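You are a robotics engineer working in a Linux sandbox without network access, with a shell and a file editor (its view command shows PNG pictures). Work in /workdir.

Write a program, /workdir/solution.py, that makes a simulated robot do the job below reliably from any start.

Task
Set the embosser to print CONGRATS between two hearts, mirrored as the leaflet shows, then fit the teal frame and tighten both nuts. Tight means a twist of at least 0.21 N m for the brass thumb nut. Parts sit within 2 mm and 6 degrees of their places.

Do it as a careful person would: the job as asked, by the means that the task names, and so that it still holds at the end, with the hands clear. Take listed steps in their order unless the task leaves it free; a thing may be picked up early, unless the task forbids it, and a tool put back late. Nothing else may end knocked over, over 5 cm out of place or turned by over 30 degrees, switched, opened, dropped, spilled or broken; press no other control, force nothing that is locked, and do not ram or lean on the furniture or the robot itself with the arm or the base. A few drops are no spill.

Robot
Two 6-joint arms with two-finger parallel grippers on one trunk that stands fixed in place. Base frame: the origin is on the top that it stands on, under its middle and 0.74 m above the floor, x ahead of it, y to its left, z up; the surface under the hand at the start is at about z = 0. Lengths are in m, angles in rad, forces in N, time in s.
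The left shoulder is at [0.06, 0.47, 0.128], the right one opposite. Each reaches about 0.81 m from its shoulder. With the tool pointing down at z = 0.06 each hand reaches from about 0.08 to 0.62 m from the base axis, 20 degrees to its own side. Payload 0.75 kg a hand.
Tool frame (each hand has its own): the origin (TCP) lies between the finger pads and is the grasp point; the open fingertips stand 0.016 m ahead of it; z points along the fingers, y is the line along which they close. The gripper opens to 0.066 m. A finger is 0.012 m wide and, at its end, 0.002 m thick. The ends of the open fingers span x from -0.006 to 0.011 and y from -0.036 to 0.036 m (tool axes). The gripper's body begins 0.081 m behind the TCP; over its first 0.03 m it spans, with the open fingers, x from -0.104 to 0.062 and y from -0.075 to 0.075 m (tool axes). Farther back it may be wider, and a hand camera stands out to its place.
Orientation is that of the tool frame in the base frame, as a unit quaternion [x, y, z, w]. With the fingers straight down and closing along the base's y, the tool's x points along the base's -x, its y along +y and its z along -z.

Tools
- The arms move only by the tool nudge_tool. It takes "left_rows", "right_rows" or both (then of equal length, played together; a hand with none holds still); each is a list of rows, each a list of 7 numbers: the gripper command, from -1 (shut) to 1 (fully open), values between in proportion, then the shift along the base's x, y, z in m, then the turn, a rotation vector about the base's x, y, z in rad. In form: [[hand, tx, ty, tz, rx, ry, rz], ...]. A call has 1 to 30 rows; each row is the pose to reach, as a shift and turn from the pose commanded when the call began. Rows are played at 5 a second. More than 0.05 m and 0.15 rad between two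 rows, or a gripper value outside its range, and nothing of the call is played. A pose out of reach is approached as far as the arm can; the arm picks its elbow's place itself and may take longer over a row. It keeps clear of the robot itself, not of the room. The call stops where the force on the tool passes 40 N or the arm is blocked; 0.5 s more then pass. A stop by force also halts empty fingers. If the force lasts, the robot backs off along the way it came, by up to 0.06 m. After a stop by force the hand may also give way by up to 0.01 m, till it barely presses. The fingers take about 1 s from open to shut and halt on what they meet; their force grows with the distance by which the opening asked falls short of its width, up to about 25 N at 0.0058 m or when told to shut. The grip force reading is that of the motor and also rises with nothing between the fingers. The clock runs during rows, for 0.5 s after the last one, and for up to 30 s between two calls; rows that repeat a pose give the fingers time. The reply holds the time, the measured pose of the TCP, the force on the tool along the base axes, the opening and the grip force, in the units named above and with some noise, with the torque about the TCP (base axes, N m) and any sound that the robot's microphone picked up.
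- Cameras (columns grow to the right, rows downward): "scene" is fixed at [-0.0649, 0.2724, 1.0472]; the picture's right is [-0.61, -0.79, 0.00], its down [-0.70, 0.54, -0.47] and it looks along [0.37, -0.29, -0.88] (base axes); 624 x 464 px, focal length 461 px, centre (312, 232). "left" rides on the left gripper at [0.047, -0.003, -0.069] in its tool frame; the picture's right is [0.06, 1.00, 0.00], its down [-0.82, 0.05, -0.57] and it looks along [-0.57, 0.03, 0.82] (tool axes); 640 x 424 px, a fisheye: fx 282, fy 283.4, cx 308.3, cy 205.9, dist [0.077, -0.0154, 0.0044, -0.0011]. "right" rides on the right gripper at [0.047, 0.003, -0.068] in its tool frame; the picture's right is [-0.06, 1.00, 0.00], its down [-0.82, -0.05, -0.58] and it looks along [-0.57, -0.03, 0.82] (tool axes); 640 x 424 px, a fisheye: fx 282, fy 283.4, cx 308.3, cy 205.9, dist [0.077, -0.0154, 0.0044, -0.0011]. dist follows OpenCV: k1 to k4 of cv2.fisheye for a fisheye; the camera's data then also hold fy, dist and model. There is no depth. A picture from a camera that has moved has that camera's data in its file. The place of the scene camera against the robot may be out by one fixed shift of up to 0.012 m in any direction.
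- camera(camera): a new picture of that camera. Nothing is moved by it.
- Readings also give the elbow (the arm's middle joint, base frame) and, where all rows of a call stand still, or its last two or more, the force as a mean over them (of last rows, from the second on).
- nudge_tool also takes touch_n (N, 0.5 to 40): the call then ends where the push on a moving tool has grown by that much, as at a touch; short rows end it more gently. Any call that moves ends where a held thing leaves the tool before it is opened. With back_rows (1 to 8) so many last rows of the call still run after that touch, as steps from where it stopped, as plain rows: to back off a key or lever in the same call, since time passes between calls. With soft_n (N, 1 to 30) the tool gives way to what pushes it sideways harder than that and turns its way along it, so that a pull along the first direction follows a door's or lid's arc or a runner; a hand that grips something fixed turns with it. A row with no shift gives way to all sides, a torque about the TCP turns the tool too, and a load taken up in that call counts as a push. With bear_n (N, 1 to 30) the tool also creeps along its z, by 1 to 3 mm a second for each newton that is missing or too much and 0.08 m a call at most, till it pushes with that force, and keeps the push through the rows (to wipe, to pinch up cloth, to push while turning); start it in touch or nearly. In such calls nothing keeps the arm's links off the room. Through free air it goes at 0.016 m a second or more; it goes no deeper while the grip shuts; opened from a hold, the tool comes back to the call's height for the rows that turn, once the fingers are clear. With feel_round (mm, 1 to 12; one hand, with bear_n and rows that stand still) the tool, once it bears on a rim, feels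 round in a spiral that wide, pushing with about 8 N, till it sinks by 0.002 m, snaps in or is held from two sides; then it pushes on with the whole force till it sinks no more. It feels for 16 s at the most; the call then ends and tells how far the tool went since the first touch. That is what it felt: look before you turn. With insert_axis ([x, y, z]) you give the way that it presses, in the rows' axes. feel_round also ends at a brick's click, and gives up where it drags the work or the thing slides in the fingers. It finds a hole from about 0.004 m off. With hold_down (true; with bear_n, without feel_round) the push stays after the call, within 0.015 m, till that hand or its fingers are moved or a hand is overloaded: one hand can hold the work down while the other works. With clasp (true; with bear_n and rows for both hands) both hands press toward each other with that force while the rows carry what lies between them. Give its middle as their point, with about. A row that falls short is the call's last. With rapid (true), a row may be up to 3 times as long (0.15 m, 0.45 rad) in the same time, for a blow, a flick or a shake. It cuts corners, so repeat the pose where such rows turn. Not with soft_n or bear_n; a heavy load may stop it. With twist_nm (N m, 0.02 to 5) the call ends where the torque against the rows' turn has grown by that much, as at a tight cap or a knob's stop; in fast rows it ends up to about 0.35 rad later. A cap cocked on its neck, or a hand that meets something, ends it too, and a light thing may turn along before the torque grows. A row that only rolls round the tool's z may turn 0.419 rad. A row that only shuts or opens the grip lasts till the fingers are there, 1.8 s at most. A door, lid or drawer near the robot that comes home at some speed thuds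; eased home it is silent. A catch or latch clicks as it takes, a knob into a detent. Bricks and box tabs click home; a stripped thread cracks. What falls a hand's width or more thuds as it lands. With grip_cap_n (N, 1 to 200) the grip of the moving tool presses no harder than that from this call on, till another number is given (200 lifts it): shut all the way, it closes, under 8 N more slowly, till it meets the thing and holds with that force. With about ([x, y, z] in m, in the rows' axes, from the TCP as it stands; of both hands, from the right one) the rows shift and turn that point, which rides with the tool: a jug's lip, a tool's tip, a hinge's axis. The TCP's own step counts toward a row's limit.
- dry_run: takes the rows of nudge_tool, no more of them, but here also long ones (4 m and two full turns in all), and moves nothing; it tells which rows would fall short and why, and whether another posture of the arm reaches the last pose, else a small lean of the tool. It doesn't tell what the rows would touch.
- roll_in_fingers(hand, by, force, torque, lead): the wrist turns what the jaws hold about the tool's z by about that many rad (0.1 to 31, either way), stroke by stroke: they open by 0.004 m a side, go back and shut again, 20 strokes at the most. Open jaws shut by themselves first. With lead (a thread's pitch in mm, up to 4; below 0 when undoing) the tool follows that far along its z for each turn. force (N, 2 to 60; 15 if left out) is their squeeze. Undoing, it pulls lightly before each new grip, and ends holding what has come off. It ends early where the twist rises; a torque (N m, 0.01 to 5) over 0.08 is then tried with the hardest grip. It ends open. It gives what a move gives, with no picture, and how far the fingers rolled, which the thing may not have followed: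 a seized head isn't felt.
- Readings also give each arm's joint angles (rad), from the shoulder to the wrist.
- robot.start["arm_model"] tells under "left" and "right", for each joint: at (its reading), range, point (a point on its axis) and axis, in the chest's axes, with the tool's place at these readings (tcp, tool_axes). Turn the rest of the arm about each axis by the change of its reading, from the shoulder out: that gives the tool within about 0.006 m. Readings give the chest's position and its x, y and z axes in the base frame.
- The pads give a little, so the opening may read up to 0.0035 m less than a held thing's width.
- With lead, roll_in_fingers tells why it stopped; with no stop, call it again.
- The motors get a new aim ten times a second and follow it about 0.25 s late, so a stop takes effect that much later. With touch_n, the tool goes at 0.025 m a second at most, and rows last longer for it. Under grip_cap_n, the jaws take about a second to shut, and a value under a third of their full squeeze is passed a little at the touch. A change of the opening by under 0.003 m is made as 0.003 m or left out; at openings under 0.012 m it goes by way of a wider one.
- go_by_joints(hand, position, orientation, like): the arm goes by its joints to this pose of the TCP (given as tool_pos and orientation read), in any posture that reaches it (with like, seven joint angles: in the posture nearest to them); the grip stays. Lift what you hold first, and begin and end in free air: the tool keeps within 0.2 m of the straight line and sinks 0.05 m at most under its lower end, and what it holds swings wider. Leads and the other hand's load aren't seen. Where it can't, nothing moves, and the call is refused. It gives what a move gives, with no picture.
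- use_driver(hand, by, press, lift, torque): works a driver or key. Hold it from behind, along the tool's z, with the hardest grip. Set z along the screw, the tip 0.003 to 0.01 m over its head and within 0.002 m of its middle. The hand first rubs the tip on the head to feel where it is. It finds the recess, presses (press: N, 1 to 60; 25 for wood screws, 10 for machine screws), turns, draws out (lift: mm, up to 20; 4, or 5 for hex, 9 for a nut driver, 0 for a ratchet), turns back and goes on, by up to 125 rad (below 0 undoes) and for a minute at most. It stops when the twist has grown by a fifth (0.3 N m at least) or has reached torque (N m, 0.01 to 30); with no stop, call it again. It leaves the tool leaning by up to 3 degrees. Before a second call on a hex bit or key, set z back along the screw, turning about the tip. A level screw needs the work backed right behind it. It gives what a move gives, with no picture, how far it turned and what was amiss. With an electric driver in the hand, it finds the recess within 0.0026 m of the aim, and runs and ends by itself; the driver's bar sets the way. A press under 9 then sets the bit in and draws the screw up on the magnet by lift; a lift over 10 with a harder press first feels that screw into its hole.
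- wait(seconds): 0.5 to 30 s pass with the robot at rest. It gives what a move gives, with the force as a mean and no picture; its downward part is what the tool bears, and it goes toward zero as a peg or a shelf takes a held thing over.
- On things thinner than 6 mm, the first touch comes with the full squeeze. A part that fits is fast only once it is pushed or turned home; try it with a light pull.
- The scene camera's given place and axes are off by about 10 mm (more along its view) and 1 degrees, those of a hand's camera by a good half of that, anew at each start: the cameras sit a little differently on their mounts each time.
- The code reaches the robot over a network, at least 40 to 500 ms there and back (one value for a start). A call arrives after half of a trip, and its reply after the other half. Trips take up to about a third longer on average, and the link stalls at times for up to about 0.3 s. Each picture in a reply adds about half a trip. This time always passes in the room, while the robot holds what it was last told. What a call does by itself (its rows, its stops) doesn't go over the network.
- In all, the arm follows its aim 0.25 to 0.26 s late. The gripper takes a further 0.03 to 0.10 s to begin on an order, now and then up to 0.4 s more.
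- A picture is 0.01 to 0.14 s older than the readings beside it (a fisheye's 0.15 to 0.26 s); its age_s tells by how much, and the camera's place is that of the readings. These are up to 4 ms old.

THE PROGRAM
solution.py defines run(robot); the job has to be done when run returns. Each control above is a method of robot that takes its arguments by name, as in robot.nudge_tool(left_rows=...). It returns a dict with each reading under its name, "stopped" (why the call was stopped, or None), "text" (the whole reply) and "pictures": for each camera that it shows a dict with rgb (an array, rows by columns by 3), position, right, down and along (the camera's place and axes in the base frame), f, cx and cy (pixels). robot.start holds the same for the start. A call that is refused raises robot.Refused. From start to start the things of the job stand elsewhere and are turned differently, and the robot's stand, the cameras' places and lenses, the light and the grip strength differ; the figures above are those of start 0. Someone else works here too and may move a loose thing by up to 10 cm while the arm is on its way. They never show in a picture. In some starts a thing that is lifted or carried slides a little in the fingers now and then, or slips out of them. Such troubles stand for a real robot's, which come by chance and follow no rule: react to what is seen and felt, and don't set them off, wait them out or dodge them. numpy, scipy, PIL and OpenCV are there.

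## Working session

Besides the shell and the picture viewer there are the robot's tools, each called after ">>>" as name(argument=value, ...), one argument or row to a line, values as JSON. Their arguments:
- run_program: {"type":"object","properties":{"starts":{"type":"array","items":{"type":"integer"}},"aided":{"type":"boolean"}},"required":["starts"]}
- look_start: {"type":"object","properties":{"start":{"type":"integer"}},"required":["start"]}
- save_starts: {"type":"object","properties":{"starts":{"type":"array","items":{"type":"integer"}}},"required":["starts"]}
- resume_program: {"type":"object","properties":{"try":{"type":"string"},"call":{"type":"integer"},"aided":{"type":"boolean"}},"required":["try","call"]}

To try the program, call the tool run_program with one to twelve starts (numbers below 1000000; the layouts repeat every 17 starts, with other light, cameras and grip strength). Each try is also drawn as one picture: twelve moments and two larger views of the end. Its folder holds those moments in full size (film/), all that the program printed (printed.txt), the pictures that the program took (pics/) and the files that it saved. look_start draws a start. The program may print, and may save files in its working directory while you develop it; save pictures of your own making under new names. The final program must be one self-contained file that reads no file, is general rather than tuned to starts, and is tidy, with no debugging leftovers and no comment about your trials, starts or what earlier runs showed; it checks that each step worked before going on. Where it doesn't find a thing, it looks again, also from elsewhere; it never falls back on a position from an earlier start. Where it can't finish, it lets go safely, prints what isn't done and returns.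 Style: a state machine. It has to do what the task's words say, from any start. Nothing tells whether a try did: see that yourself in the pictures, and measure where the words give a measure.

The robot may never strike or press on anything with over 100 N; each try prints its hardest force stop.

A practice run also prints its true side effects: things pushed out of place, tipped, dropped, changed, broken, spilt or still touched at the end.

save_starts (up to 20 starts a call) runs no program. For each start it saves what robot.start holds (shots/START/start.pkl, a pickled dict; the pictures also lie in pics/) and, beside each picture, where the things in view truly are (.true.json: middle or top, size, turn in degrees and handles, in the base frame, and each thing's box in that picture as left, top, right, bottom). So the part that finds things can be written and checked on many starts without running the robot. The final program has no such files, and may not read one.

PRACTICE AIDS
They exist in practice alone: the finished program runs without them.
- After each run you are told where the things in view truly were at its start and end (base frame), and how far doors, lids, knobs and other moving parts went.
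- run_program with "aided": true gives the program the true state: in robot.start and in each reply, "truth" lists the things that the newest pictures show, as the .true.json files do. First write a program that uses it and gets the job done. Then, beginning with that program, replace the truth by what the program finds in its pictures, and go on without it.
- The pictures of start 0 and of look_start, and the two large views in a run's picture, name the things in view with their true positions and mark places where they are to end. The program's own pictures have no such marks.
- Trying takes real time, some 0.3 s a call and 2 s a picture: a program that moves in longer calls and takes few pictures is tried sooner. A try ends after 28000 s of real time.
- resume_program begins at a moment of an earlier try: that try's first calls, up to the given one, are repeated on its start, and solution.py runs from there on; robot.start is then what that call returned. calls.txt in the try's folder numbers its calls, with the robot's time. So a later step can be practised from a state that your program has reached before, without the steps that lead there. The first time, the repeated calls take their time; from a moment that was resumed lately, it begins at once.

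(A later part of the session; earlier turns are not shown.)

```bash
cd /workdir; cat src/e_arm.py
```

```text
# ---------------------------------------------------------------- the arms

DOWN = pose(np.diag([-1.0, 1.0, -1.0]))     # the tool pointing down, its camera towards the robot
FULL_OPENING = 66 * MM


class Interrupted(Exception):
    """A move was stopped or fell far short."""


class Drive:
    """How an arm's joints trail their aims: by a sag under gravity, and by a play against the way they go.

    It is learnt from move to move, together with the offset between the true aim and the one reckoned here.
    """

    SAG = np.array([0, 0.04, 0.03, 0.01, 0.02, 0])
    PLAY = np.array([4.2, 9.5, 7.3, 2.3, 1.6, 5.4]) * 1e-3
    SCATTER = np.array([1.8, 2.0, 1.8, 2.5, 2.8, 2.8]) * 1e-3

    def __init__(self):
        self.bias, self.play = np.zeros(6), self.PLAY.copy()
        self.cov = spread(*mm(3, 3, 3), 0.008, 0.008, 0.008, *self.SCATTER * 1.5, *self.PLAY / 6)

    def lead(self, J, way=0):
        return self.SAG * J[2] + self.bias + way * self.play

    def doubt_aim(self, sigma):
        self.cov[:6], self.cov[:, :6] = 0, 0
        self.cov[:6, :6] = anyhow(sigma, 3 * sigma)

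    def learn(self, T, J, lag, way, travel):
        """Takes the lag after a free move; gives the change that the reckoned aim needs."""
        self.cov[6:12, 6:12] += spread(*self.SCATTER) * min(0.03 + travel, 1)
        offset = np.linalg.solve(J, np.block([[np.eye(3), np.zeros((3, 3))], [np.zeros((3, 3)), T[:3, :3]]]))
        moved = way != 0
        H = np.hstack([offset, np.eye(6), np.diag(way)])[moved]
        gain = self.cov @ H.T @ np.linalg.inv(H @ self.cov @ H.T + spread(*self.SCATTER[moved]))
        change = gain @ (lag - self.lead(J, way))[moved]
        self.cov -= gain @ H @ self.cov
        self.bias += change[6:12]
        self.play += change[12:]
        return -offset @ change[:6]


class Arm:
    """One arm. Its true joint angles are the read ones plus an error that the cameras measure."""

    JOINTS = [0, 1, 3, 4, 5, 6]
    SHOULDER, WRIST = [1], [3, 4, 5]
    WOBBLE = np.array([0.7, 0.9, 1.2, 2.0, 2.0, 2.0]) * 1e-3
    STRAIGHT_ELBOW = 0.5

    def __init__(self, robot, side, belief):
        self.robot, self.side, self.belief = robot, side, belief
        start, model = robot.start, robot.start["arm_model"][side]
        chest = pose(orthonormal(start["chest axes"]), start["chest position"])
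        self.home = np.array(model["at"])[self.JOINTS]
        self.limits = np.array(model["range"])[self.JOINTS].T
        self.points = apply(chest, np.array(model["point"])[self.JOINTS])
        self.axes = unit(np.array(model["axis"])[self.JOINTS] @ chest[:3, :3].T)
        self.home_pose = chest @ pose(orthonormal(model["tool_axes"]), model["tcp"])
        self.shoulder = self.points[1]

        self.error = np.zeros(12)           # a lasting part, and a part that changes with the posture
        belief.enrol(self, spread(*np.array([1.2, 1.2, 1.5, 3, 3, 4]) * DEG, *self.WOBBLE))
        picture = start["pictures"][side]
        self.lens = Lens(picture)
        given = pose(orthonormal([picture["right"], picture["down"], picture["along"]]), picture["position"])
        self.camera = Thing(belief, "camera", None, inv(self.home_pose) @ given,
                            spread(*mm(4, 4, 7), 0.01, 0.01, 0.01), self)

        self.q = self.home.copy()
        self.opening, self.grip = start[f"{side}_opening"], 1.0
        self.drive = Drive()
        self.aim = self.q + self.drive.lead(self.jacobian(self.q)[1])

    # -- kinematics

    def chain(self, q):
        """The tool's pose, and the twist that each joint gives it."""
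        R, p, twists = np.eye(3), np.zeros(3), np.zeros((2, 6, 3))
        for i, (axis, point, turn) in enumerate(zip(self.axes, self.points, q - self.home)):
            twists[0, i], twists[1, i] = R @ point + p, R @ axis
            R = R @ rot(axis * turn)
            p = twists[0, i] - R @ point
        return pose(R, p) @ self.home_pose, np.vstack([np.cross(twists[0], twists[1]).T, twists[1].T])

    def tool_at(self, q):
        return self.chain(q + self.error[:6] + self.error[6:])[0]

    def pose(self):
        return self.tool_at(self.q)

    def sensitivity(self):
        S = np.zeros((6, len(self.belief.cov)))
        S[:, self.slot] = np.tile(self.chain(self.q + self.error[:6] + self.error[6:])[1], 2)
        return S

    def correct(self, step):
        self.error += step

    def jacobian(self, q):
        T, twists = self.chain(q)
        return T, adjoint(shift(*-T[:3, 3])) @ twists

    def _miss(self, q, T):
        now, J = self.jacobian(q)
        return gap(now, T), J

    def solve(self, T, near=None, roll_slack=0.0):
        """Joint readings that put the true tool at T, or None. The last joint may stop short by roll_slack."""
        error = self.error[:6] + self.error[6:]
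        if near is None:
            way = T[:3, 3] - self.shoulder
            q = np.array([math.atan2(way[1], way[0]) * self.axes[0, 2], 0.2, 1.4, 0, 1.5, 0])
            q[5] = rotvec(self.chain(q)[0][:3, :3].T @ T[:3, :3])[2] * np.sign(self.axes[5] @ self.home_pose[:3, 2])
        else:
            q = near + error
        for _ in range(20):
            miss, J = self._miss(q, T)
            if np.abs(miss).max() < 1e-5:
                break
            step = np.linalg.solve(J.T @ J + 1e-6 * np.eye(6), J.T @ miss)
            q = q + step / max(1.0, np.abs(step).max() / 0.4)
        else:
            return None
        q = q - error
        if near is None:
            q[5] = wrap(q[5])
        allowed = q.clip(self.limits[0] + 0.06, self.limits[1] - 0.06)
        if q[2] < self.STRAIGHT_ELBOW or np.any(np.abs(q - allowed) > [0, 0, 0, 0, 0, roll_slack]):
            return None
        return allowed

    def fine_step(self, now, goal):
        """The turns of shoulder and wrist that take a held pose to the goal's place and heading,
        and the shift and turn that the wrist contributes."""
        J = (adjoint(shift(*-now[:3, 3])) @ self.sensitivity()[:, self.slot])[[0, 1, 2, 5], :6]
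        step = np.zeros(6)
        step[self.SHOULDER + self.WRIST] = np.linalg.solve(J[:, self.SHOULDER + self.WRIST], gap(now, goal)[[0, 1, 2, 5]])
        return step, J[:, self.WRIST] @ step[self.WRIST]

    # -- readings

    def read(self, reply):
        """Takes the joint angles that agree best with the read ones and with the read pose of the tool."""
        side = self.side
        q = np.array(reply[f"{side}_joint angles"])[self.JOINTS]
        miss, J = self._miss(q, pose(Rotation.from_quat(reply[f"{side}_orientation"]).as_matrix(),
                                     reply[f"{side}_tool_pos"]))
        weighted = J.T / np.square([0.1 * MM, 0.0008]).repeat(3)
        q = q + np.linalg.solve(weighted @ J + np.eye(6) / 0.0007 ** 2, weighted @ miss)
        travel = np.abs(q - self.q) @ [1, 1, 1, 1, 1, 0.3]
        keep = math.exp(-travel / 0.5 - min(travel, 0.02))
        self.error[6:] *= keep
        self.belief.fade(slice(self.slot.start + 6, self.slot.stop), keep, (1 - keep ** 2) * spread(*self.WOBBLE))
        self.q, self.opening = q, reply[f"{side}_opening"]
        return reply

    def snap(self):
        return self.robot.camera(camera=self.side)["pictures"][self.side]["rgb"]

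    # -- moves

    def lose_aim(self):
        """After a stop, or a move of the robot's own, the aim is only known to be near the joints."""
        self.aim = self.q.copy()
        self.drive.doubt_aim(4 * MM)

    def _play(self, aims, **options):
        base, rows = self.chain(self.aim)[0], []
        for aim in aims:
            rows.append([self.grip, *gap(base, self.chain(aim)[0]).tolist()])
        reply = self.read(self.robot.nudge_tool(**{f"{self.side}_rows": rows}, **options))
        self.aim = aims[-1].copy()
        if reply["stopped"] or np.abs(self.aim - self.q).max() > 0.15:
            self.lose_aim()
            raise Interrupted(reply["stopped"] or f"the {self.side} arm fell short")
        return reply

    def _drive(self, aims, way, touching):
        before, steps = self.q, []
        for a, b in zip([self.aim] + aims, aims):
            step = gap(self.chain(a)[0], self.chain(b)[0])
            count = math.ceil(max(np.linalg.norm(step[:3]) / 0.045, np.linalg.norm(step[3:]) / 0.135, 1))
            steps += list(np.linspace(a, b, count + 1)[1:])
        steps += steps[-1:]
        for first in range(0, len(steps), 30):
            self._play(steps[first:first + 30])
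        if not touching:
            travel = np.abs(self.q - before)
            self.aim += self.drive.learn(*self.jacobian(self.q), self.aim - self.q, way * (travel > 0.002), travel.sum())

    def _paced(self, knots, speed):
        """Joint angles along the knots, one for each row, easing in and out."""
        steps = [gap(self.chain(a)[0], self.chain(b)[0]) for a, b in zip(knots, knots[1:])]
        along = np.cumsum([0] + [max(np.linalg.norm(step[:3]) / (0.2 * speed), np.linalg.norm(step[3:]) / 0.11, 1e-6)
                                 for step in steps])
        count = math.ceil(along[-1] + min(4.0, 2 * along[-1]))
        pace = np.minimum(np.minimum(np.arange(1, count + 1) / 3, (np.arange(count, 0, -1) / 4) ** 1.5), 1)
        return np.stack([np.interp(np.cumsum(pace) / pace.sum() * along[-1], along, joint)
                         for joint in np.transpose(knots)], 1)

    def follow(self, legs, speed=0.12, touching=False):
        """Goes through the legs, each a list of joint angles that leads on from the one before."""
        start, place, way, aims = self.q, self.q, np.zeros(6), []
        for leg in legs:
            for q in self._paced([start, *leg], speed):
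                driven = np.abs(q - place) > 0.0015
                way, place = np.where(driven, np.sign(q - place), way), np.where(driven, q, place)
                aims.append((q + self.drive.lead(self.jacobian(q)[1], way)).clip(*self.limits))
            start = leg[-1]
        if aims:
            self._drive(aims, way, touching)

    def turn_joints(self, step, joints, touching=False):
        """Turns only the given joints. The others are aimed at the middle of their play, where they stay put.
        A joint leaps as it breaks loose, so a short turn takes a run-up."""
        way = np.zeros(6)
        way[joints] = np.sign(step[joints]) * (np.abs(step[joints]) > 0.0016)
        J = self.jacobian(self.q)[1]
        rest = np.where(np.isin(range(6), self.WRIST), self.aim, self.q + self.drive.lead(J))
        goal = np.where(way != 0, self.q + step + self.drive.lead(J, way), rest)
        short = (way != 0) & (np.abs(step) < 0.006) & np.isin(range(6), self.WRIST)
        start = np.where(short, goal - way * 0.016, np.where(way != 0, self.q + self.drive.lead(J, way), rest))
        self._drive([start] * (1 + short.any()) + [start + share * (goal - start) for share in (0.4, 0.75, 1)],
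                    way, touching)

    def straight(self, q_from, T, roll_slack=0.2):
        """A leg on which the tool goes straight to T, or None."""
        start = self.tool_at(q_from)
        step = gap(start, T)
        count = math.ceil(max(np.linalg.norm(step[:3]) / 0.015, np.linalg.norm(step[3:]) / 0.2, 1))
        leg = [q_from]
        for share in np.arange(1, count + 1) / count:
            leg.append(self.solve(pose(rot(step[3:] * share) @ start[:3, :3], start[:3, 3] + step[:3] * share),
                                  leg[-1], roll_slack))
            if leg[-1] is None:
                return None
        return leg[1:]

    def glide(self, T, speed=0.05, touching=False):
        leg = self.straight(self.q, T)
        if leg is None:
            raise Interrupted(f"the {self.side} arm cannot reach")
        self.follow([leg], speed, touching)

    def settle(self, T, within, tries=3):
        for _ in range(tries):
            self.glide(T)
            if np.linalg.norm(gap(self.pose(), T)[:3]) < within:
                break

    def set_opening(self, opening):
        self.grip = float(np.clip(2 * opening / FULL_OPENING - 1, -1, 1))
        self._play([self.aim] * 2)
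```

```bash
cd /workdir; cat src/f_scene.py src/g_plan.py
```

```text
# ---------------------------------------------------------------- finding things

TABLE = np.array([[0.0, -0.7], [0.66, 0.32]])       # the part of the top that is searched
SLIDE = spread(*mm(2, 0.5, 2), 0.02, 0.06, 0.02)    # how a thing may move between the fingers


def corners(box):
    B, lo, hi = box
    return apply(B, list(itertools.product(*zip(lo, hi))))


class View:
    """A picture of a hand camera, with that hand's fingers masked out."""

    def __init__(self, arm, rgb):
        self.arm, self.photo = arm, Photo(rgb, arm.lens)
        hulls = [apply(arm.pose(), hull) for hull in finger_hulls(arm.opening)]
        self.fingers = self.silhouette(hulls, 2)
        self.photo.clear &= ~self.fingers
        self.seen, self.attempts = set(), {}

    def misses(self, thing):
        """Whether the thing should have shown clearly, and did not."""
        fit = self.attempts.get(thing)
        return thing not in self.seen and fit is not None and len(fit.error) > 80 and fit.share < 0.4

    def eye(self):
        return self.arm.camera.position()

    def pixels(self, points):
        return self.arm.lens.project(apply(inv(self.arm.camera.pose()), points))

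    def silhouette(self, hulls, margin):
        mask = np.zeros(self.arm.lens.shape, np.uint8)
        for hull in hulls:
            dense = np.linspace(hull[:, None], hull[None], 8).reshape(-1, 3)
            cv2.fillConvexPoly(mask, cv2.convexHull(np.round(self.pixels(dense)).astype(np.int32)), 1)
        return cv2.dilate(mask, np.ones((2 * margin + 1,) * 2, np.uint8)) > 0

    def sharpness(self, points):
        """Pixels to the millimetre on a level surface, along its foreshortened way."""
        way = self.eye() - points
        return self.arm.lens.f[0] * MM * way[..., 2] / np.sum(way ** 2, -1)

    def on_level(self, rays, z):
        rays = rays @ self.arm.camera.pose()[:3, :3].T
        eye = self.eye()
        return eye + rays * ((z - eye[2]) / np.minimum(rays[..., 2:], -0.05))

    def blobs(self, channel, threshold, skip=None):
        """For each patch of colour: the rays of its core, and whether all of it is in sight."""
        value = cv2.GaussianBlur(self.photo.channels[channel], (0, 0), 0.8)
        clear = self.photo.clear if skip is None else self.photo.clear & ~skip
        inner = cv2.erode(clear.astype(np.uint8), np.ones((3, 3), np.uint8), borderValue=0) > 0
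        count, labels, stats, _ = cv2.connectedComponentsWithStats(((value > threshold) & clear).astype(np.uint8))
        for label in np.flatnonzero(stats[1:, 4] > 25) + 1:
            u, v, w, h = stats[label, :4]
            window = np.s_[v:v + h, u:u + w]
            core = labels[window] == label
            core &= value[window] > 0.45 * np.percentile(value[window][core], 90)
            yield self.arm.lens.grid[window][core], bool(inner[window][core].all())

    def sweep(self, outline, low, high, yaws, cell):
        """The poses on the table, between two corners, at which the outline best agrees with the picture."""
        rows = outline.rows[outline.rows[:, 6:8].any(1)]
        pad = math.ceil(np.linalg.norm(rows[:, :2], axis=1).max() / cell) + 1
        nx, ny = np.ceil(np.subtract(high, low) / cell).astype(int)
        grid = (np.moveaxis(np.mgrid[-pad:nx + pad, -pad:ny + pad, :1], 0, -1)[:, :, 0]) * cell + np.r_[low, 0]
        heights, slopes = rows[:, 2].round(2), {}
        for z in np.unique(heights):
            uv = self.pixels(grid + z * UP)
            slope = np.array(np.gradient(cv2.GaussianBlur(self.photo.sample("light", uv), (0, 0), 0.7)))
            slopes[z] = slope / (np.hypot(*slope) + 0.03) * self.photo.shows(uv)
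        found = []
        for yaw in yaws:
            R, score = rot(UP * yaw), np.zeros((nx, ny), np.float32)
            for row, z in zip(rows, heights):
                i, j = np.round((R @ row[:3])[:2] / cell).astype(int) + pad
                rising, part = unit((R @ row[6:9])[:2]), slopes[z][:, i:i + nx, j:j + ny]
                score += rising[0] * part[0] + rising[1] * part[1]
            i, j = np.unravel_index(score.argmax(), score.shape)
            found.append((score[i, j], flat(low[0] + i * cell, low[1] + j * cell, yaw)))
        return [T for _, T in sorted(found, key=lambda entry: -entry[0])]


def extent(points):
    """Middle, short side, long side and the long side's direction of the rectangle round some points."""
    middle, sides, angle = cv2.minAreaRect((points[:, :2] / MM).astype(np.float32))
    return mm(*middle), min(sides) * MM, max(sides) * MM, (angle + 90 * (sides[1] > sides[0])) * DEG


def across_the_table(T):
    """The same pose of a symmetric bar, with its x axis to the robot's right."""
    return T if T[1, 0] < 0 else T @ flat(0, 0, math.pi)


class Scene:
    """The things on the table, as the hand cameras have seen them."""

    YAWS = np.arange(48) * 7.5 * DEG

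    def __init__(self, robot):
        self.belief = Belief()
        self.arms = [Arm(robot, side, self.belief) for side in ("right", "left")]
        self.glyphs = {letter: Glyph(letter) for letter in STROKES}
        self.templates = np.array([[standard(glyph.drawn(1.15 * Glyph.PATCH @ rot(UP * yaw) + glyph.middle))
                                    for yaw in self.YAWS] for glyph in self.glyphs.values()])
        self.nut_outline = nut_outline()
        self.rail = self.frame = self.leaflet = None
        self.parts = []                     # tiles and nuts
        self.clutter = []                   # boxes round other things that may stand tall
        for arm in self.arms:
            self.measure_mount(arm, robot.start["pictures"][arm.side]["rgb"])

    def things(self):
        return [thing for thing in (self.rail, self.frame, self.leaflet, *self.parts) if thing]

    def loose(self):
        return [part for part in self.parts if part.carrier is None]

    def forget(self, thing):
        """The thing is not where it was believed to be."""
        if thing in self.parts:
            self.parts.remove(thing)
        thing.put(flat(*thing.position()[:2], yaw_of(thing.pose())), on_table(0.01, 0.05))

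    # -- following known things

    def measure_mount(self, arm, rgb):
        fingers = Thing(self.belief, "fingers", finger_outline(arm.opening), np.eye(4), anyhow(0.2 * MM, 0.002), arm)
        T, H = self.belief.expect(fingers, arm.camera)
        fit = fit_outline(Photo(rgb, arm.lens), fingers.outline, T, H @ self.belief.cov @ H.T, starts=500)
        if fit and fit.share > 0.5:
            self.belief.absorb(fingers, arm.camera, fit)

    def blockers(self, view, T, but=None):
        """The boxes of other things that may hide something at T, in its axes."""
        if but is not None and but.carrier is view.arm:
            return []
        near = [thing for thing in self.things() if thing is not but and
                (thing not in self.parts or but not in self.parts or
                 np.linalg.norm(thing.position() - T[:3, 3]) < 0.12)]
        return moved_boxes([box for thing in near if thing is not self.rail for box in thing.boxes()], inv(T))

    def fit(self, view, thing, extra=0.0, starts=40):
        T, H = self.belief.expect(thing, view.arm.camera)
        cov = 2 * H @ self.belief.cov @ H.T + anyhow(0.15 * MM, 0.001) + extra
        return fit_outline(view.photo, thing.outline, T, cov, self.blockers(view, thing.pose(), thing), starts=starts)

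    def track(self, view, thing, stray=0.0, share=0.55, count=30):
        """Measures a thing near where it is believed to be, from where it may have strayed; gives the fit, if any."""
        fit = view.attempts[thing] = self.fit(view, thing, stray, 80)
        if not fit or fit.share < share or fit.count < count:
            return None
        T, H = self.belief.expect(thing, view.arm.camera)
        surprise = pose_to_step(inv(T) @ fit.T)
        if surprise @ np.linalg.solve(H @ self.belief.cov @ H.T + anyhow(0.15 * MM, 0.003), surprise) > 25:
            thing.doubt(stray)
        self.belief.absorb(thing, view.arm.camera, fit)
        view.seen.add(thing)
        return fit

    def observe(self, arm):
        """Takes a picture and brings everything that it shows up to date."""
        view = View(arm, arm.snap())
        for thing in self.things():
            if thing.carrier in self.arms:
                self.track(view, thing, SLIDE, share=0.5)
            elif thing in (self.rail, self.frame):
                self.track(view, thing, on_table(2 * MM, 0.01))
        if self.rail:
            self.find_parts(view)
        return view

    def _best_of(self, view, thing, guesses, cov, share, count):
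        """Puts the thing at the guess that fits best, if any fits well."""
        before, fits = thing.pose(), []
        for guess in guesses:
            thing.put(guess, cov)
            fits.append((self.fit(view, thing, starts=300), guess))
        fits = [(fit, guess) for fit, guess in fits if fit and fit.share > share and fit.count > count]
        if not fits:
            thing.put(before, cov)
            return False
        fit, guess = max(fits, key=lambda entry: entry[0].count * entry[0].share)
        thing.put(guess, 4 * cov)
        self.belief.absorb(thing, view.arm.camera, fit)
        self.track(view, thing)
        return True

    # -- finding the large things

    def find_frame(self, view):
        guesses = []
        for rays, whole in view.blobs("teal", 0.3):
            middle, width, length, yaw = extent(view.on_level(rays, FRAME_HEIGHT))
            if 0.03 < width < 0.085 and 0.22 < length < 0.42:
                slack = 0 if whole else max(0.32 - length, 0) / 2
                guesses += [across_the_table(flat(*middle, yaw) @ shift(x)) for x in {-slack, 0, slack}]
        frame = self.frame or Thing(self.belief, "frame", frame_outline(), np.eye(4), np.eye(6))
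        if self._best_of(view, frame, guesses, on_table(0.02, 0.06), 0.65, 80):
            self.frame = frame
            return True
        return False

    def find_rail(self, view):
        rail = self.rail or Thing(self.belief, "rail", rail_outline(), np.eye(4), np.eye(6))
        best = view.sweep(rail.outline, (0.1, -0.5), (0.58, 0.2), np.arange(-120, -59, 2) * DEG, 2 * MM)[0]
        guesses = [best @ shift(k * POCKET_PITCH) for k in (-1, 0, 1)]
        if self._best_of(view, rail, guesses, on_table(3 * MM, 0.02), 0.65, 100):
            self.rail = rail
            return True
        return False

    def find_leaflet(self, view):
        leaflet = self.leaflet or Thing(self.belief, "leaflet", leaflet_outline(), np.eye(4), np.eye(6))
        behind = max(self.rail.position()[0], self.frame.position()[0]) + 0.025
        best = view.sweep(leaflet.outline, (behind, -0.45), (behind + 0.15, 0.15), np.arange(-102, -77, 2) * DEG, 4 * MM)
        if self._best_of(view, leaflet, best[:1], spread(*mm(8, 4, 1), 0.03, 0.002, 0.02), 0.6, 45):
            self.leaflet = leaflet

    # -- finding tiles and nuts

    def _try_pose(self, view, outline, T, turn_sigma):
        """Fits a part that stands at about T; gives the fit and the pose that it finds."""
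        camera = view.arm.camera.pose()
        reach = np.linalg.norm(T[:3, 3] - camera[:3, 3])
        cov = spread(*np.array([0.008, 0.008, 0.005]) * (reach + 0.08), 0.006, 0.006, turn_sigma)
        near = [box for thing in self.parts if 0.015 < np.linalg.norm(thing.position() - T[:3, 3]) < 0.07
                for box in thing.boxes()]
        fit = fit_outline(view.photo, outline, inv(camera) @ T, cov, moved_boxes(near, inv(T)), starts=12)
        return fit, fit and camera @ fit.T

    def _read_tile(self, view, points, z):
        middle = points.mean(0)
        scores = self.templates @ standard(view.photo.sample("red", view.pixels(middle + 1.15 * Glyph.PATCH)))
        best = None
        for index in np.argsort(-scores.max(1))[:3]:
            if scores[index].max() < max(0.55, scores.max() - 0.1):
                break
            glyph = list(self.glyphs.values())[index]
            guess = flat(*middle[:2], self.YAWS[scores[index].argmax()], z) @ shift(*-glyph.middle)
            fit, T = self._try_pose(view, glyph.outline, guess, 0.12)
            if fit and glyph.letter == "O":
                fit, T = max((self._try_pose(view, glyph.outline, guess @ flat(0, 0, turn * DEG), 0.15)
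                              for turn in range(0, 180, 22)), key=lambda entry: entry[0].count if entry[0] else 0)
            if fit and fit.share_of(BODY) > 0.3:
                likeness = glyph.likeness(view.photo, fit.T)
                if likeness > 0.75 and (best is None or likeness > best[0]):
                    best = likeness, glyph.letter, glyph.outline, fit, T
        return best

    def _read_nut(self, view, points, z):
        middle = extent(points)[0]
        fit, T = self._try_pose(view, self.nut_outline, flat(*middle, 0, z), 0.001)
        if fit and fit.share_of(BODY) > 0.6 and fit.share_of(BORE) > 0.5:
            return fit.share, "nut", self.nut_outline, fit, T
        return None

    def _supports(self, view, ray, height):
        """The heights at which a part that is seen along this ray may stand."""
        heights = [0.0]
        for thing, top, half in ((self.rail, RAIL_TOP, mm(165, 32)), (self.frame, FRAME_HEIGHT, mm(163, 26))):
            if thing and thing.carrier not in self.arms:
                z = thing.position()[2] + top
                if np.all(np.abs(apply(inv(thing.pose()), view.on_level(ray, z + height))[:2]) < half):
                    heights += [z, POCKET_FLOOR] if thing is self.rail else [z]
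        return heights

    def _in_plain_sight(self, view, points, but=None):
        boxes = [box for thing in self.things() if thing is not but for box in thing.boxes()] + self.clutter
        return view.photo.shows(view.pixels(points)) & ~hidden(points, view.eye(), boxes, 2 * MM)

    def find_parts(self, view):
        """Updates the loose tiles and nuts from a picture: new ones, moved ones and ones that have gone."""
        skip = view.silhouette([corners(box) for thing in self.things() if thing.carrier or thing is self.leaflet
                                for box in thing.boxes() if thing is not self.frame or thing.carrier is view.arm], 2)
        unseen = self.loose()
        for channel, threshold, height, (least, most), read in (("red", 0.16, 25.3 * MM, mm(7, 26), self._read_tile),
                                                               ("gold", 0.45, 12 * MM, mm(20, 48), self._read_nut)):
            for rays, whole in view.blobs(channel, threshold, skip):
                sightings = []
                for z in self._supports(view, rays.mean(0), height):
                    points = view.on_level(rays, z + height)
                    _, width, length, _ = extent(points)
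                    sharpness = view.sharpness(points.mean(0))
                    if whole and least < width and length < most and sharpness > 0.6:
                        sightings.append(read(view, points, z))
                sightings = [sighting for sighting in sightings if sighting]
                if sightings:
                    part = self._note(view, *max(sightings, key=lambda entry: entry[0] + entry[3].share))
                    unseen = [other for other in unseen if other is not part]
        for part in unseen:
            rim = corners((part.pose(), mm(-14, -14, 18), mm(14, 14, 27)))
            if view.sharpness(part.position()) > max(0.8, 0.7 * part.quality) and \
                    self._in_plain_sight(view, rim, part).all():
                self.parts.remove(part)

    def _note(self, view, score, kind, outline, fit, T):
        quality = score * view.sharpness(T[:3, 3])
        known = [part for part in self.loose() if np.linalg.norm((part.position() - T[:3, 3])[:2]) < 0.014]
        part = known[0] if known else Thing(self.belief, kind, outline, T, np.eye(6))
        if not known:
            self.parts.append(part)
        period = 1e-3 if kind == "nut" else math.pi if kind in SAME_UPSIDE_DOWN else 2 * math.pi
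        turn = yaw_of(inv(part.pose()) @ T)
        part.local = part.local @ flat(0, 0, round(turn / period) * period)
        step = pose_to_step(inv(part.pose()) @ T)
        same = known and part.kind == kind and abs(step[5]) < 0.25
        if same and np.linalg.norm(step[:3]) < 2 * MM + 2 * MM / min(quality, part.quality):
            part.doubt(on_table(0.3 * MM, 0.02))
        elif quality > min(0.85 * part.quality, 1.2) or same:
            part.kind, part.outline, part.quality = kind, outline, 0.0
            z = T[2, 3] if T[2, 3] > 5 * MM else 0.0
            part.put(flat(*T[:2, 3], yaw_of(T), z), on_table(0.01, 0.2) + spread(0, 0, z / 10, 0, 0, 0))
        else:
            return part
        view.seen.add(part)
        part.quality = max(part.quality, quality)
        self.belief.absorb(part, view.arm.camera, fit)
        return part

    def find_clutter(self, view):
        skip = view.silhouette([corners(box) for box in self.leaflet.boxes()], 4) if self.leaflet else None
        for rays, _ in view.blobs("gold", 0.33, skip):
            points = view.on_level(rays, 0.03)
            points = points[(view.eye()[2] - 0.03 > 0.65 * np.linalg.norm(points - view.eye(), axis=1)) &
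                            np.all((points[:, :2] > TABLE[0]) & (points[:, :2] < TABLE[1]), 1)]
            if len(points) > 50:
                middle, width, length, yaw = extent(points)
                if width > 0.04 and length > 0.06:
                    self.clutter.append((flat(*middle, yaw), np.array([-length / 2, -width / 2, 0]),
                                         np.array([length / 2, width / 2, 0.115])))


# ---------------------------------------------------------------- keeping clear

PAGE = pose(rot(X_AXIS * (math.pi / 2 - PAGE_LEAN + 0.05)))
SOLID = {
    "rail": [(np.eye(4), mm(-162, -28, 0), mm(162, 28, 20))] +
            [(np.eye(4), mm(x - 4, -4, 0), mm(x + 4, 4, 42)) for x in (-143, 143)],
    "frame": [(np.eye(4), mm(-160, -22, 0), mm(160, 22, 10))],
    "nut": [(flat(0, 0, turn), mm(-13, -8, 0), mm(13, 8, 18)) for turn in np.arange(4) * math.pi / 4],
    # with the leaflet go the wall behind it and the leaflets of the next workplaces
    "leaflet": [(PAGE, mm(a, -30, -150), mm(b, 315, 0)) for a, b in ((-213, 213), (420, 950), (-950, -420))] +
               [(np.eye(4), mm(-1200, 185, 0), mm(1200, 500, 900))],
}
TILE_SOLID = [(np.eye(4), mm(-8.7, -9.4, 0), mm(8.7, 9.4, 26)), (np.eye(4), mm(-8.8, -13.6, 0), mm(8.8, 13.6, 3.6))]
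HAND_SOLID = [(np.eye(4), mm(-104, -75, -260), mm(62, 75, -81)), (np.eye(4), mm(-25, -60, -81), mm(62, 60, -40)),
              (np.eye(4), mm(-21, -45, -40), mm(19, 45, 16))]


def hand_points(opening):
    """Points on the skin of the fingers, the camera and the gripper's body, in the tool frame."""
    points = [np.linspace(hull, np.roll(hull, 1, 0), 7).reshape(-1, 3) for hull in finger_hulls(opening)]
    for xs, ys, zs in (((35, 62), (-15, 15), (-55,)), ((-35, 0, 35), range(-75, 76, 25), (-81, -115)),
                       ((-104, -70, 62), (-35, 0, 35), (-81, -115)), ((-50, 50), (-50, 50), (-160, -210))):
        points.append(mm(*itertools.product(xs, ys, zs)))
    return np.vstack(points)


def leaning(towards, angle):
    """The turn that leans a downward tool so that it points that far towards a level direction."""
    return pose(rot(np.cross(unit([*towards[:2], 0]), UP) * angle))


class Room:
    """The boxes that a hand, and what it holds, has to keep clear of."""

    def __init__(self, scene, arm, but=()):
        boxes = [(np.eye(4), mm(-48, -48, 0), mm(48, 48, 95)), (np.eye(4), mm(-45, -30, 0), mm(25, 45, 600))]
        for other in scene.arms:
            for turn in (0, math.pi / 4):
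                base = flat(*other.shoulder[:2], turn)
                boxes += [(base, mm(-95, -40, 0), mm(95, 40, 20)), (base, mm(-40, -95, 0), mm(40, 95, 20)),
                          (base, mm(-45, -45, 0), mm(45, 45, 200))]
            if other is not arm:
                boxes += moved_boxes(HAND_SOLID, other.pose())
        held = [thing for thing in scene.things() if thing.carrier is arm]
        for thing in scene.things():
            if thing not in held and thing not in but:
                boxes += moved_boxes(SOLID.get(thing.kind, TILE_SOLID), thing.pose())
        boxes += scene.clutter
        self.arm = arm
        self.back = np.array([inv(B) for B, _, _ in boxes])
        self.middle = np.array([(lo + hi) / 2 for _, lo, hi in boxes])
        self.half = np.array([(hi - lo) / 2 for _, lo, hi in boxes])
        self.load = np.zeros((0, 3))
        for thing in held:
            for box in moved_boxes(SOLID.get(thing.kind, TILE_SOLID), thing.local):
                ends = corners(box)
                self.load = np.vstack([self.load, *np.linspace(ends[:4], ends[4:], 40 if thing is scene.frame else 2)])

    def distances(self, points):
        local = np.einsum("bij,nj->bni", self.back[:, :3, :3], points) + self.back[:, None, :3, 3]
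        beyond = np.abs(local - self.middle[:, None]) - self.half[:, None]
        return (np.linalg.norm(np.maximum(beyond, 0), axis=2) + np.minimum(beyond.max(2), 0)).min(0)

    def clearance(self, poses, opening, floor=-0.02):
        """The least distance of the hand and its load from the boxes, and from a level floor."""
        skin = np.vstack([hand_points(opening), self.load])
        return min(min(self.distances(points).min(), points[:, 2].min() - floor)
                   for points in (apply(T, skin) for T in poses))

    def lifted(self, q, rise, pull=0.0):
        """The joints with the tool raised, and drawn towards the shoulder; at full stretch the shoulder alone lifts."""
        T = self.arm.tool_at(q)
        way = (T[:3, 3] - self.arm.shoulder) * (1, 1, 0)
        pull = min(pull, max(np.linalg.norm(way) - 0.2, 0))
        raised = self.arm.solve(shift(*(rise * UP - pull * unit(way))) @ T, q, 0.2)
        if raised is None:
            turn = np.array([0, rise / np.linalg.norm(way), 0, 0, 0, 0])
            raised = max(q + turn, q - turn, key=lambda joints: self.arm.tool_at(joints)[2, 3])
        return raised

    def route(self, goal, opening):
        """Legs from where the arm is to the goal: the lowest way that stays well clear."""
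        arm, best = self.arm, None
        ends = [arm.tool_at(q) for q in (arm.q, goal)]
        enough = min(0.012, self.clearance(ends, opening, LETTER_TOP) - 0.001)
        lowest = min(T[2, 3] for T in ends)
        for level, pull in itertools.product(lowest + np.array([0, 0.02, 0.045, 0.08, 0.13, 0.2]), (0, 0.07, 0.15)):
            up, over = [self.lifted(q, max(level - T[2, 3], 0), pull) for q, T in zip((arm.q, goal), ends)]
            stations = [arm.q, up, over, goal]
            path = [q for a, b in zip(stations, stations[1:])
                    for q in np.linspace(a, b, 2 + int(np.abs(b - a) @ [25, 25, 20, 10, 10, 5]))[1:]]
            clearance = self.clearance([arm.tool_at(q) for q in path], opening, LETTER_TOP)
            if best is None or clearance > best[0] + 0.002:
                best = clearance, stations
            if clearance >= enough:
                break
        stations = best[1]
        return [list(np.linspace(a, b, 5)[1:]) for a, b in zip(stations, stations[1:]) if np.abs(b - a).max() > 1e-4]

    def vantage(self, target, distance, yaws):
        """Joints at which the camera sees the target above the fingertips, as nearly from above as can be."""
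        arm = self.arm
        sight = unit([-math.sin(12 * DEG), 0, math.cos(12 * DEG)])
        for farther, lean, yaw in itertools.product((1, 1.2, 1.45), np.arange(0, 41, 10) * DEG, yaws):
            T = leaning(target - arm.shoulder, lean) @ flat(0, 0, yaw) @ DOWN @ pose(rot(Y_AXIS * 8 * DEG))
            T[:3, 3] = target - T[:3, :3] @ (arm.camera.local[:3, 3] + sight * distance * farther)
            q = arm.solve(T)
            if q is not None and np.linalg.norm((T[:3, 3] - arm.shoulder)[:2]) > 0.16 and \
                    self.clearance([T], FULL_OPENING) > 0.025:
                return q
        return None
```

```bash
cd /workdir; cat src/h_steps.py src/i_job.py src/z_run.py
```

```text
# ---------------------------------------------------------------- the steps, and how to grip for them

HOVER = 45 * MM


class Step:
    """One part to be fitted.

    homes: the poses on the rail that count; mouth: how far above its home it begins to engage;
    key points: those that have to be within the slack of their places by then.
    """

    def __init__(self, name, kind, homes, mouth, key_points, slack):
        self.name, self.kind, self.homes = name, kind, homes
        self.mouth, self.key_points, self.slack = mouth, np.array(key_points), slack
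        self.part, self.done, self.tries = None, False, 0


def list_steps():
    half_turns = [np.eye(4), flat(0, 0, math.pi)]
    steps = [Step(f"tile {index + 1} ({'heart' if letter == '♥' else letter})", letter,
                  [pocket(index) @ turn for turn in half_turns[:1 + (letter in SAME_UPSIDE_DOWN)]],
                  RAIL_TOP - POCKET_FLOOR, mm(*itertools.product((-9, 9), (-14, 14))), 0.5 * MM)
             for index, letter in enumerate(WORD)]
    steps.append(Step("the frame", "frame", [shift(z=RAIL_TOP) @ turn for turn in half_turns],
                      STUD_TOP - RAIL_TOP, mm((-143, 0), (143, 0)), 0.55 * MM))
    for side, x in (("right", STUD_X), ("left", -STUD_X)):
        steps.append(Step(f"the {side} nut", "nut",
                          [flat(x, 0, turn, RAIL_TOP + FRAME_HEIGHT) for turn in np.arange(12) * 30 * DEG],
                          STUD_TOP - RAIL_TOP - FRAME_HEIGHT, mm((0, 0)), 0.5 * MM))
    return steps


class Jaws:
    """How a kind of part is gripped: its width, the openings to come with, where the pads go, and from which sides."""

    def __init__(self, width, openings, height, offset, turns):
        self.width, self.openings = width * MM, mm(*openings)
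        self.height, self.offset, self.turns = height * MM, offset * MM, np.array(turns) * DEG

    def holds(self, leans):
        """The poses of the tool in the part's axes, each with its lean about the line that the fingers close on."""
        for lean, turn in itertools.product(leans, self.turns):
            yield flat(0, 0, turn, self.height + abs(lean) * 6 * MM) @ pose(rot(Y_AXIS * lean)) @ \
                shift(self.offset, 0, 12 * MM) @ DOWN, lean


TILE_JAWS = Jaws(18.5, (38, 32, 27), 15, 2.5, (0, 90, 180, 270))
JAWS = {"frame": Jaws(44, (58, 52), 6.5, 2.5, (0, 180)), "nut": Jaws(28, (46, 40, 35), 10, 0, range(0, 360, 20))}


class Grip:
    def __init__(self, arm, q, hold, opening, direct, cost):
        self.arm, self.q, self.hold, self.opening, self.direct, self.cost = arm, q, hold, opening, direct, cost


def strain(q):
    """A cost for a nearly straight elbow, and for a wrist that is rolled nearly to its stop."""
    return 12 * max(0.85 - q[2], 0) + 3 * max(abs(q[5]) - 2.8, 0)


def best_home(scene, step, arm, hold):
    """The cost of fitting a part that is held so, and the home to take it to; None if the arm cannot.
    The camera should look along the rail: over its empty pockets, or from its end."""
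    options = []
    for home in step.homes:
        q = arm.solve(scene.rail.pose() @ home @ hold)
        heading = yaw_of(home @ hold @ DOWN)
        if q is not None and (step.kind == "nut" or abs(math.sin(heading)) < 0.3):
            wanted = math.pi if step.kind == "nut" and home[0, 3] > 0 else 0
            options.append((strain(q) + abs(wrap(heading - wanted)), home))
    return min(options, key=lambda option: option[0], default=None)


def plan_grip(scene, step, T, but, leans=(0, 12, -12, 23, -23, 34, -34), shun=()):
    """The best grip on a part that stands at T. A direct one takes it home; any other takes it to a better place."""
    jaws, best = JAWS.get(step.kind, TILE_JAWS), None
    for arm in scene.arms:
        room = Room(scene, arm, but)
        for hold, lean in jaws.holds(np.array(leans) * DEG):
            if best and best.cost < 12 + 8 * abs(lean) and lean:
                break
            q = arm.solve(T @ hold, roll_slack=0.13)
            if q is None:
                continue
            finish = best_home(scene, step, arm, hold) if not lean else None
            cost = strain(q) + 8 * abs(lean) + (finish[0] if finish else 12)
            cost += 0.15 * abs(q[5] - arm.q[5]) + sum(
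                15 for tool in shun if np.linalg.norm(gap(tool, arm.tool_at(q)) * [1, 1, 1, 0.02, 0.02, 0.02]) < 0.008)
            if best and cost > best.cost:
                continue
            way = [arm.tool_at(joints) for joints in np.linspace(q, room.lifted(q, HOVER), 4)]
            for rank, opening in enumerate(jaws.openings):
                clearance = room.clearance(way, opening)
                total = cost + 0.6 * rank + 0.5 * max(7 - clearance / MM, 0) + 4 * max(2.5 - clearance / MM, 0)
                if clearance > 0 and (best is None or total < best.cost):
                    best = Grip(arm, q, hold, opening, finish is not None, total)
    return best


def plan_relay(scene, step, arm, part):
    """A free place on the table where the arm can set the part down, and from which a direct grip takes it home."""
    room, hold = Room(scene, arm, [part]), inv(part.local)
    opening = JAWS.get(step.kind, TILE_JAWS).openings[1]
    spots = np.array([(x, y, 0.005) for x in np.arange(0.14, 0.5, 0.015) for y in np.arange(-0.35, 0.12, 0.015)])
    spots = spots[np.linalg.norm((spots - arm.shoulder)[:, :2], axis=1) < 0.66]
    costs = np.linalg.norm(spots - part.position(), axis=1) + 10 * np.maximum(0.05 - room.distances(spots), 0)
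    for other in scene.arms:
        costs += 4 * np.maximum(np.linalg.norm((spots - other.shoulder)[:, :2], axis=1) - 0.55, 0)
    found = []
    for spot in spots[np.argsort(costs)[:240:3]]:
        for turn in np.array([0, 45, -45, 90, -90, 135, -135, 180]) * DEG:
            T = flat(*spot[:2], yaw_of(part.pose()) + turn)
            q = arm.solve(T @ hold)
            if q is None or strain(q) > 2 or room.clearance([T @ hold, shift(z=HOVER) @ T @ hold], opening) < 8 * MM:
                continue
            grip = plan_grip(scene, step, T, [part], leans=(0,))
            if grip and grip.direct:
                found.append((grip.cost + strain(q) + 0.2 * abs(turn), T))
                if found[-1][0] < 2 or len(found) > 12:
                    return min(found, key=lambda entry: entry[0])[1]
    return min(found, key=lambda entry: entry[0])[1] if found else None


# ---------------------------------------------------------------- the job

State = enum.Enum("State", "FIND_RAIL SURVEY CHOOSE SEARCH APPROACH GRASP RELAY CARRY SEAT RELEASE TIGHTEN "
                           "CHECK RECOVER FINISH DONE")

OVERVIEWS = [(0.39, -0.17, 0.36), (0.33, -0.15, 0.3), (0.33, -0.3, 0.33), (0.3, -0.05, 0.33), (0.42, -0.22, 0.3)]
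LOOKOUTS = {"right": [(0.3, -0.15), (0.18, -0.08), (0.07, -0.2), (0.2, -0.33), (0.3, -0.52), (0.38, -0.4),
                      (0.52, -0.48)],
            "left": [(0.36, -0.05), (0.48, 0.1), (0.35, 0.15), (0.22, 0.1), (0.1, 0.12)]}


class Job:
    """The state machine: each state is a method that gives the next state."""

    def __init__(self, robot):
        self.robot, self.scene = robot, Scene(robot)
        self.right, self.left = self.scene.arms
        self.steps = list_steps()
        self.state = State.FIND_RAIL
        self.step = self.part = self.grip = self.home = None
        self.arm = self.right
        self.parked = set()
        self.surveyed = False
        self.lookouts, self.search_round = [], 0
        self.last_seen = None
        self.shunned = []                   # poses of the tool at which a grip has failed
        self.mishaps = 0
        self.trouble = None

    def run(self):
        while self.state is not State.DONE:
            try:
                self.state = getattr(self, self.state.name.lower())()
            except (Interrupted, self.robot.Refused) as reason:
                print(f"{self.state.name}: {reason}")
                self.state = State.DONE if self.state is State.FINISH else State.RECOVER

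    def give_up(self, trouble):
        self.trouble = trouble
        return State.FINISH

    # -- moving about

    def room(self, arm=None):
        return Room(self.scene, arm or self.arm)

    def holding(self):
        return self.part is not None and self.part.carrier is self.arm

    def travel(self, arm, q):
        if q is None:
            raise Interrupted(f"the {arm.side} arm cannot reach")
        self.parked.discard(arm)
        arm.follow(self.room(arm).route(q, arm.opening))

    def rise(self, arm, height=HOVER):
        arm.follow([list(np.linspace(arm.q, self.room(arm).lifted(arm.q, height), 4)[1:])], 0.06, touching=True)

    def park(self, arm):
        if arm not in self.parked:
            self.travel(arm, arm.solve(flat(0.3, arm.shoulder[1], 0, 0.27) @ DOWN))
            self.parked.add(arm)

    def take_turn(self, arm):
        """Gives the table to one arm."""
        self.park(self.left if arm is self.right else self.right)
        self.arm = arm

    def look_from_afar(self, arm, target, distance, yaws=(0,)):
        q = self.room(arm).vantage(np.array([*target[:2], 0]), distance, yaws)
        if q is None:
            return None
        self.travel(arm, q)
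        view = self.scene.observe(arm)
        if self.scene.rail and not self.scene.leaflet:
            self.scene.find_leaflet(view)
        return view

    # -- finding things

    def find_rail(self):
        """Finds the rail, the frame and the leaflet: at first, and again if one of them has been moved."""
        scene, found = self.scene, set()
        if not self.holding():
            self.take_turn(self.right)
        for x, y, distance in OVERVIEWS:
            view = self.look_from_afar(self.arm, (x, y), distance)
            if view is None:
                continue
            if scene.frame and scene.frame.carrier or scene.frame in view.seen or scene.find_frame(view):
                found.add("frame")
            if scene.rail in view.seen or "frame" in found and scene.find_rail(view):
                found.add("rail")
            if len(found) == 2 and not scene.leaflet:
                scene.find_leaflet(view)
            if len(found) == 2 and scene.leaflet:
                return State.CHOOSE if self.surveyed else State.SURVEY
        return self.give_up("the rail, the frame or the leaflet was not found")

    def survey(self):
        for arm in self.scene.arms:
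            self.take_turn(arm)
            for target in LOOKOUTS[arm.side]:
                view = self.look_from_afar(arm, target, 0.27)
                if view:
                    self.scene.track(view, self.scene.leaflet)
                    self.scene.find_clutter(view)
        self.surveyed = True
        return State.CHOOSE

    def search(self):
        """Looks for the step's part from one more place: near where it was last seen, then farther, then closer up."""
        if not self.lookouts:
            self.search_round += 1
            if self.search_round > 3:
                return self.give_up(f"the part for {self.step.name} was not found")
            jitter = (self.search_round - 1) * 0.05 * np.array([(-1) ** self.search_round, 1])
            self.lookouts = [target + jitter for side in LOOKOUTS.values() for target in side]
            if self.last_seen is not None:
                self.lookouts += [self.last_seen[:2] + 0.07 * np.array(way) for way in
                                  ((0, 0), (1, 0), (-1, 0), (0, 1), (0, -1))]
                self.lookouts.sort(key=lambda target: np.linalg.norm(target - self.last_seen[:2]))
        target = self.lookouts.pop(0)
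        self.take_turn(self.left if target[1] > 0.03 else self.right)
        yaws = np.roll([0, -1.2, 1.2], 1 - self.search_round)
        self.look_from_afar(self.arm, target, 0.22 if self.search_round == 1 else 0.18, yaws)
        return State.CHOOSE

    # -- fetching

    def choose(self):
        scene = self.scene
        if self.holding():
            return State.CARRY if self.grip.direct else State.RELAY
        step = next((step for step in self.steps if not step.done), None)
        if step is None:
            return State.CHECK
        if step is not self.step:
            self.step, self.last_seen, self.shunned = step, None, []
        if step.tries > 12:
            return self.give_up(f"{step.name} could not be fitted")
        parts = [scene.frame] if step.kind == "frame" else [part for part in scene.loose() if part.kind == step.kind]
        if not parts:
            return State.SEARCH
        self.lookouts, self.search_round = [], 0
        home = apply(scene.rail.pose(), step.homes[0][:3, 3])
        plans = [(plan_grip(scene, step, part.pose(), [part], shun=self.shunned), part) for part in parts]
        plans = [(grip.cost + 3 * np.linalg.norm(part.position() - home), grip, part) for grip, part in plans if grip]
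        if not plans:
            return self.give_up(f"the part for {step.name} cannot be gripped where it is")
        _, self.grip, self.part = min(plans, key=lambda plan: plan[0])
        return State.APPROACH

    def approach(self):
        """Hovers over the part, and makes sure that it is still there."""
        grip, part = self.grip, self.part
        self.take_turn(grip.arm)
        self.step.tries += 0.5
        self.last_seen = part.position()
        grip.arm.set_opening(grip.opening)
        self.travel(grip.arm, self.room().lifted(grip.q, HOVER))
        view = self.scene.observe(grip.arm)
        if part not in view.seen:
            if part is self.scene.frame:
                return State.FIND_RAIL
            self.scene.forget(part)
            return State.CHOOSE
        if part.kind != self.step.kind:
            return State.CHOOSE
        q = grip.arm.solve(part.pose() @ grip.hold, grip.q, roll_slack=0.13)
        if q is None or np.abs(q - grip.q).max() > 0.15 or np.linalg.norm(part.position() - self.last_seen) > 0.015 or \
                Room(self.scene, grip.arm, [part]).clearance([grip.arm.tool_at(q)], grip.opening) < 0:
            return State.CHOOSE
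        grip.q = q
        return State.GRASP

    def grasp(self):
        arm, part, step = self.arm, self.part, self.step
        step.tries += 0.5
        goal = arm.tool_at(self.grip.q)
        self.shunned.append(goal)
        arm.follow([list(np.linspace(arm.q, self.room().lifted(self.grip.q, 0.02), 3)[1:]), [self.grip.q]], 0.05)
        if np.linalg.norm(gap(arm.pose(), goal)[:3]) > 1.2 * MM:
            arm.settle(goal, 1.2 * MM)
        arm.set_opening(0)
        if abs(arm.opening - JAWS.get(step.kind, TILE_JAWS).width + 1.5 * MM) > 3.5 * MM:
            arm.set_opening(self.grip.opening)
            self.rise(arm)
            return State.CHOOSE
        self.shunned.pop()
        # the pads centre the part between them and square it up
        local = inv(arm.pose()) @ part.pose()
        square = inv(self.grip.hold)
        pitch = rotvec(local[:3, :3] @ square[:3, :3].T)[1]
        local = pose(rot(Y_AXIS * pitch) @ square[:3, :3], local[:3, 3] * (1, 0, 1))
        sides = adjoint(inv(pose(local[:3, :3])))
        part.put(arm.pose() @ local, sides @ spread(*mm(1, 0.4, 1), 0.008, 0.015, 0.008) @ sides.T, arm)
        self.rise(arm)
        return State.CHOOSE

    def relay(self):
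        """Sets the part down where it can be gripped in the way that fitting it needs."""
        arm, part = self.arm, self.part
        spot = plan_relay(self.scene, self.step, arm, part)
        if spot is None:
            return self.give_up(f"there is no free place to set down the part for {self.step.name}")
        q = arm.solve(spot @ inv(part.local))
        self.travel(arm, self.room().lifted(q, HOVER))
        self.scene.observe(arm)
        if self.room().distances(apply(spot, [5 * MM * UP]))[0] < 0.025:
            self.step.tries += 0.5
            return State.RELAY
        self.set_down(spot)
        return State.CHOOSE

    def set_down(self, spot):
        arm, part = self.arm, self.part
        arm.glide(shift(z=5 * MM) @ spot @ inv(part.local))
        arm.glide(shift(z=-1 * MM) @ spot @ inv(part.local), 0.02, touching=True)
        T = part.pose()
        arm.set_opening(JAWS.get(self.step.kind, TILE_JAWS).openings[1])
        part.put(flat(*T[:2, 3], yaw_of(T)), on_table(2 * MM, 0.05))
        self.rise(arm)

    # -- fitting

    def place(self, height):
        """The pose of the part at some height over its home."""
        return self.scene.rail.pose() @ shift(z=height) @ self.home

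    def height(self):
        """How high the part's highest key point is over its home."""
        points = np.c_[self.step.key_points, np.zeros(len(self.step.key_points))]
        return apply(inv(self.place(0)) @ self.part.pose(), points)[:, 2].max()

    def carry(self):
        arm, part, step, scene = self.arm, self.part, self.step, self.scene
        finish = best_home(scene, step, arm, inv(part.local))
        if finish is None:
            self.grip.direct = False
            return State.RELAY
        self.home = finish[1]
        q = arm.solve(self.place(step.mouth) @ inv(part.local))
        self.travel(arm, q if q is None else self.room().lifted(q, 0.03))
        view = scene.observe(arm)
        if not view.seen & {scene.rail, scene.frame if scene.frame.carrier is scene.rail else None}:
            step.tries += 1
            return State.FIND_RAIL
        return State.SEAT

    def line_up(self, offset):
        """Trims the wrist until the shoulder alone would take the part into the mouth."""
        arm, step = self.arm, self.step
        for _ in range(8):
            goal = self.place(step.mouth) @ shift(*offset)
            if step.kind == "nut":
                goal[:3, :3] = self.part.pose()[:3, :3]
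            turns, (x, y, _, yaw) = arm.fine_step(self.part.pose(), goal)
            points = step.key_points @ goal[:2, :2].T
            misses = ((x, y) + yaw * points[:, ::-1] * (-1, 1)) @ goal[:2, :2]
            if np.abs(misses).max() < step.slack:
                return True
            if np.abs(turns[arm.WRIST]).max() > 0.03:
                return False
            arm.turn_joints(turns, arm.WRIST)
        return np.abs(misses).max() < 2 * step.slack

    def sink_to(self, height):
        """Moves the part up or down by the shoulder alone, which keeps it in line."""
        arm = self.arm
        lever = (adjoint(shift(*-self.part.position())) @ arm.chain(arm.q)[1])[2, 1]
        arm.turn_joints(np.eye(6)[1] * (height - self.height()) / lever, arm.SHOULDER, touching=True)

    def seat(self):
        arm, part, step, scene = self.arm, self.part, self.step, self.scene
        step.tries += 0.5
        for attempt in range(10):
            arm.glide(self.place(step.mouth + 4.5 * MM) @ inv(part.local), 0.04)
            scene.observe(arm)
            offset = 0.25 * MM * max(attempt - 1, 0) ** 0.7 * np.array([math.cos(2.4 * attempt), math.sin(2.4 * attempt)])
            if self.height() < step.mouth + 1 * MM or not self.line_up(offset):
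                continue
            if step.kind == "nut":
                self.sink_to(step.mouth - 3 * MM)
                return State.TIGHTEN
            for depth in (3.5 * MM, 5 * MM):
                self.sink_to(step.mouth - depth)
                if self.height() < step.mouth - 2.2 * MM:
                    return State.RELEASE
            scene.rail.doubt(on_table(0.5 * MM, 0.004))
            self.sink_to(step.mouth + 4 * MM)
        self.grip.direct = False
        self.rise(arm)
        return State.RELAY

    def release(self):
        """Lowers the engaged part all the way, lets go, and looks whether it is home."""
        arm, part, step, scene = self.arm, self.part, self.step, self.scene
        if step.mouth > 0.01:
            arm.glide(self.place(1 * MM) @ inv(part.local), 0.015, touching=True)
        self.sink_to(0)
        arm.set_opening(JAWS.get(step.kind, TILE_JAWS).openings[1])
        scene.rail.doubt(on_table(0.5 * MM, 0.004))
        part.put(self.place(0), spread(*mm(0.6, 0.6, 0.3), 0.005, 0.005, 0.03), scene.rail)
        self.rise(arm)
        view = scene.observe(arm)
        if part is not scene.frame:
            scene.track(view, part, anyhow(2 * MM, 0.08))
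        if part in view.seen and self.height() < 1.5 * MM:
            step.part, step.done = part, True
        else:
            scene.forget(part)
        return State.CHOOSE

    def tighten(self):
        return self.give_up("tighten")

    def check(self):
        return State.FINISH

    # -- when things go wrong

    def recover(self):
        """After a stop: notes whether the part is still in the fingers, and gets the hand into free air."""
        arm, part = self.arm, self.part
        self.mishaps += 1
        if self.mishaps > 25:
            return self.give_up("too many moves were stopped")
        if self.holding() and arm.opening < 10 * MM:
            self.last_seen = part.position()
            self.scene.forget(part)
        if arm.pose()[2, 3] < 0.09:
            self.rise(arm)
        return State.CHOOSE if self.surveyed else State.FIND_RAIL

    def finish(self):
        for step in self.steps:
            if not step.done:
                print(f"not done: {step.name}")
        if self.trouble:
            print(self.trouble)
        return State.DONE


def run(robot):
    Job(robot).run()
```

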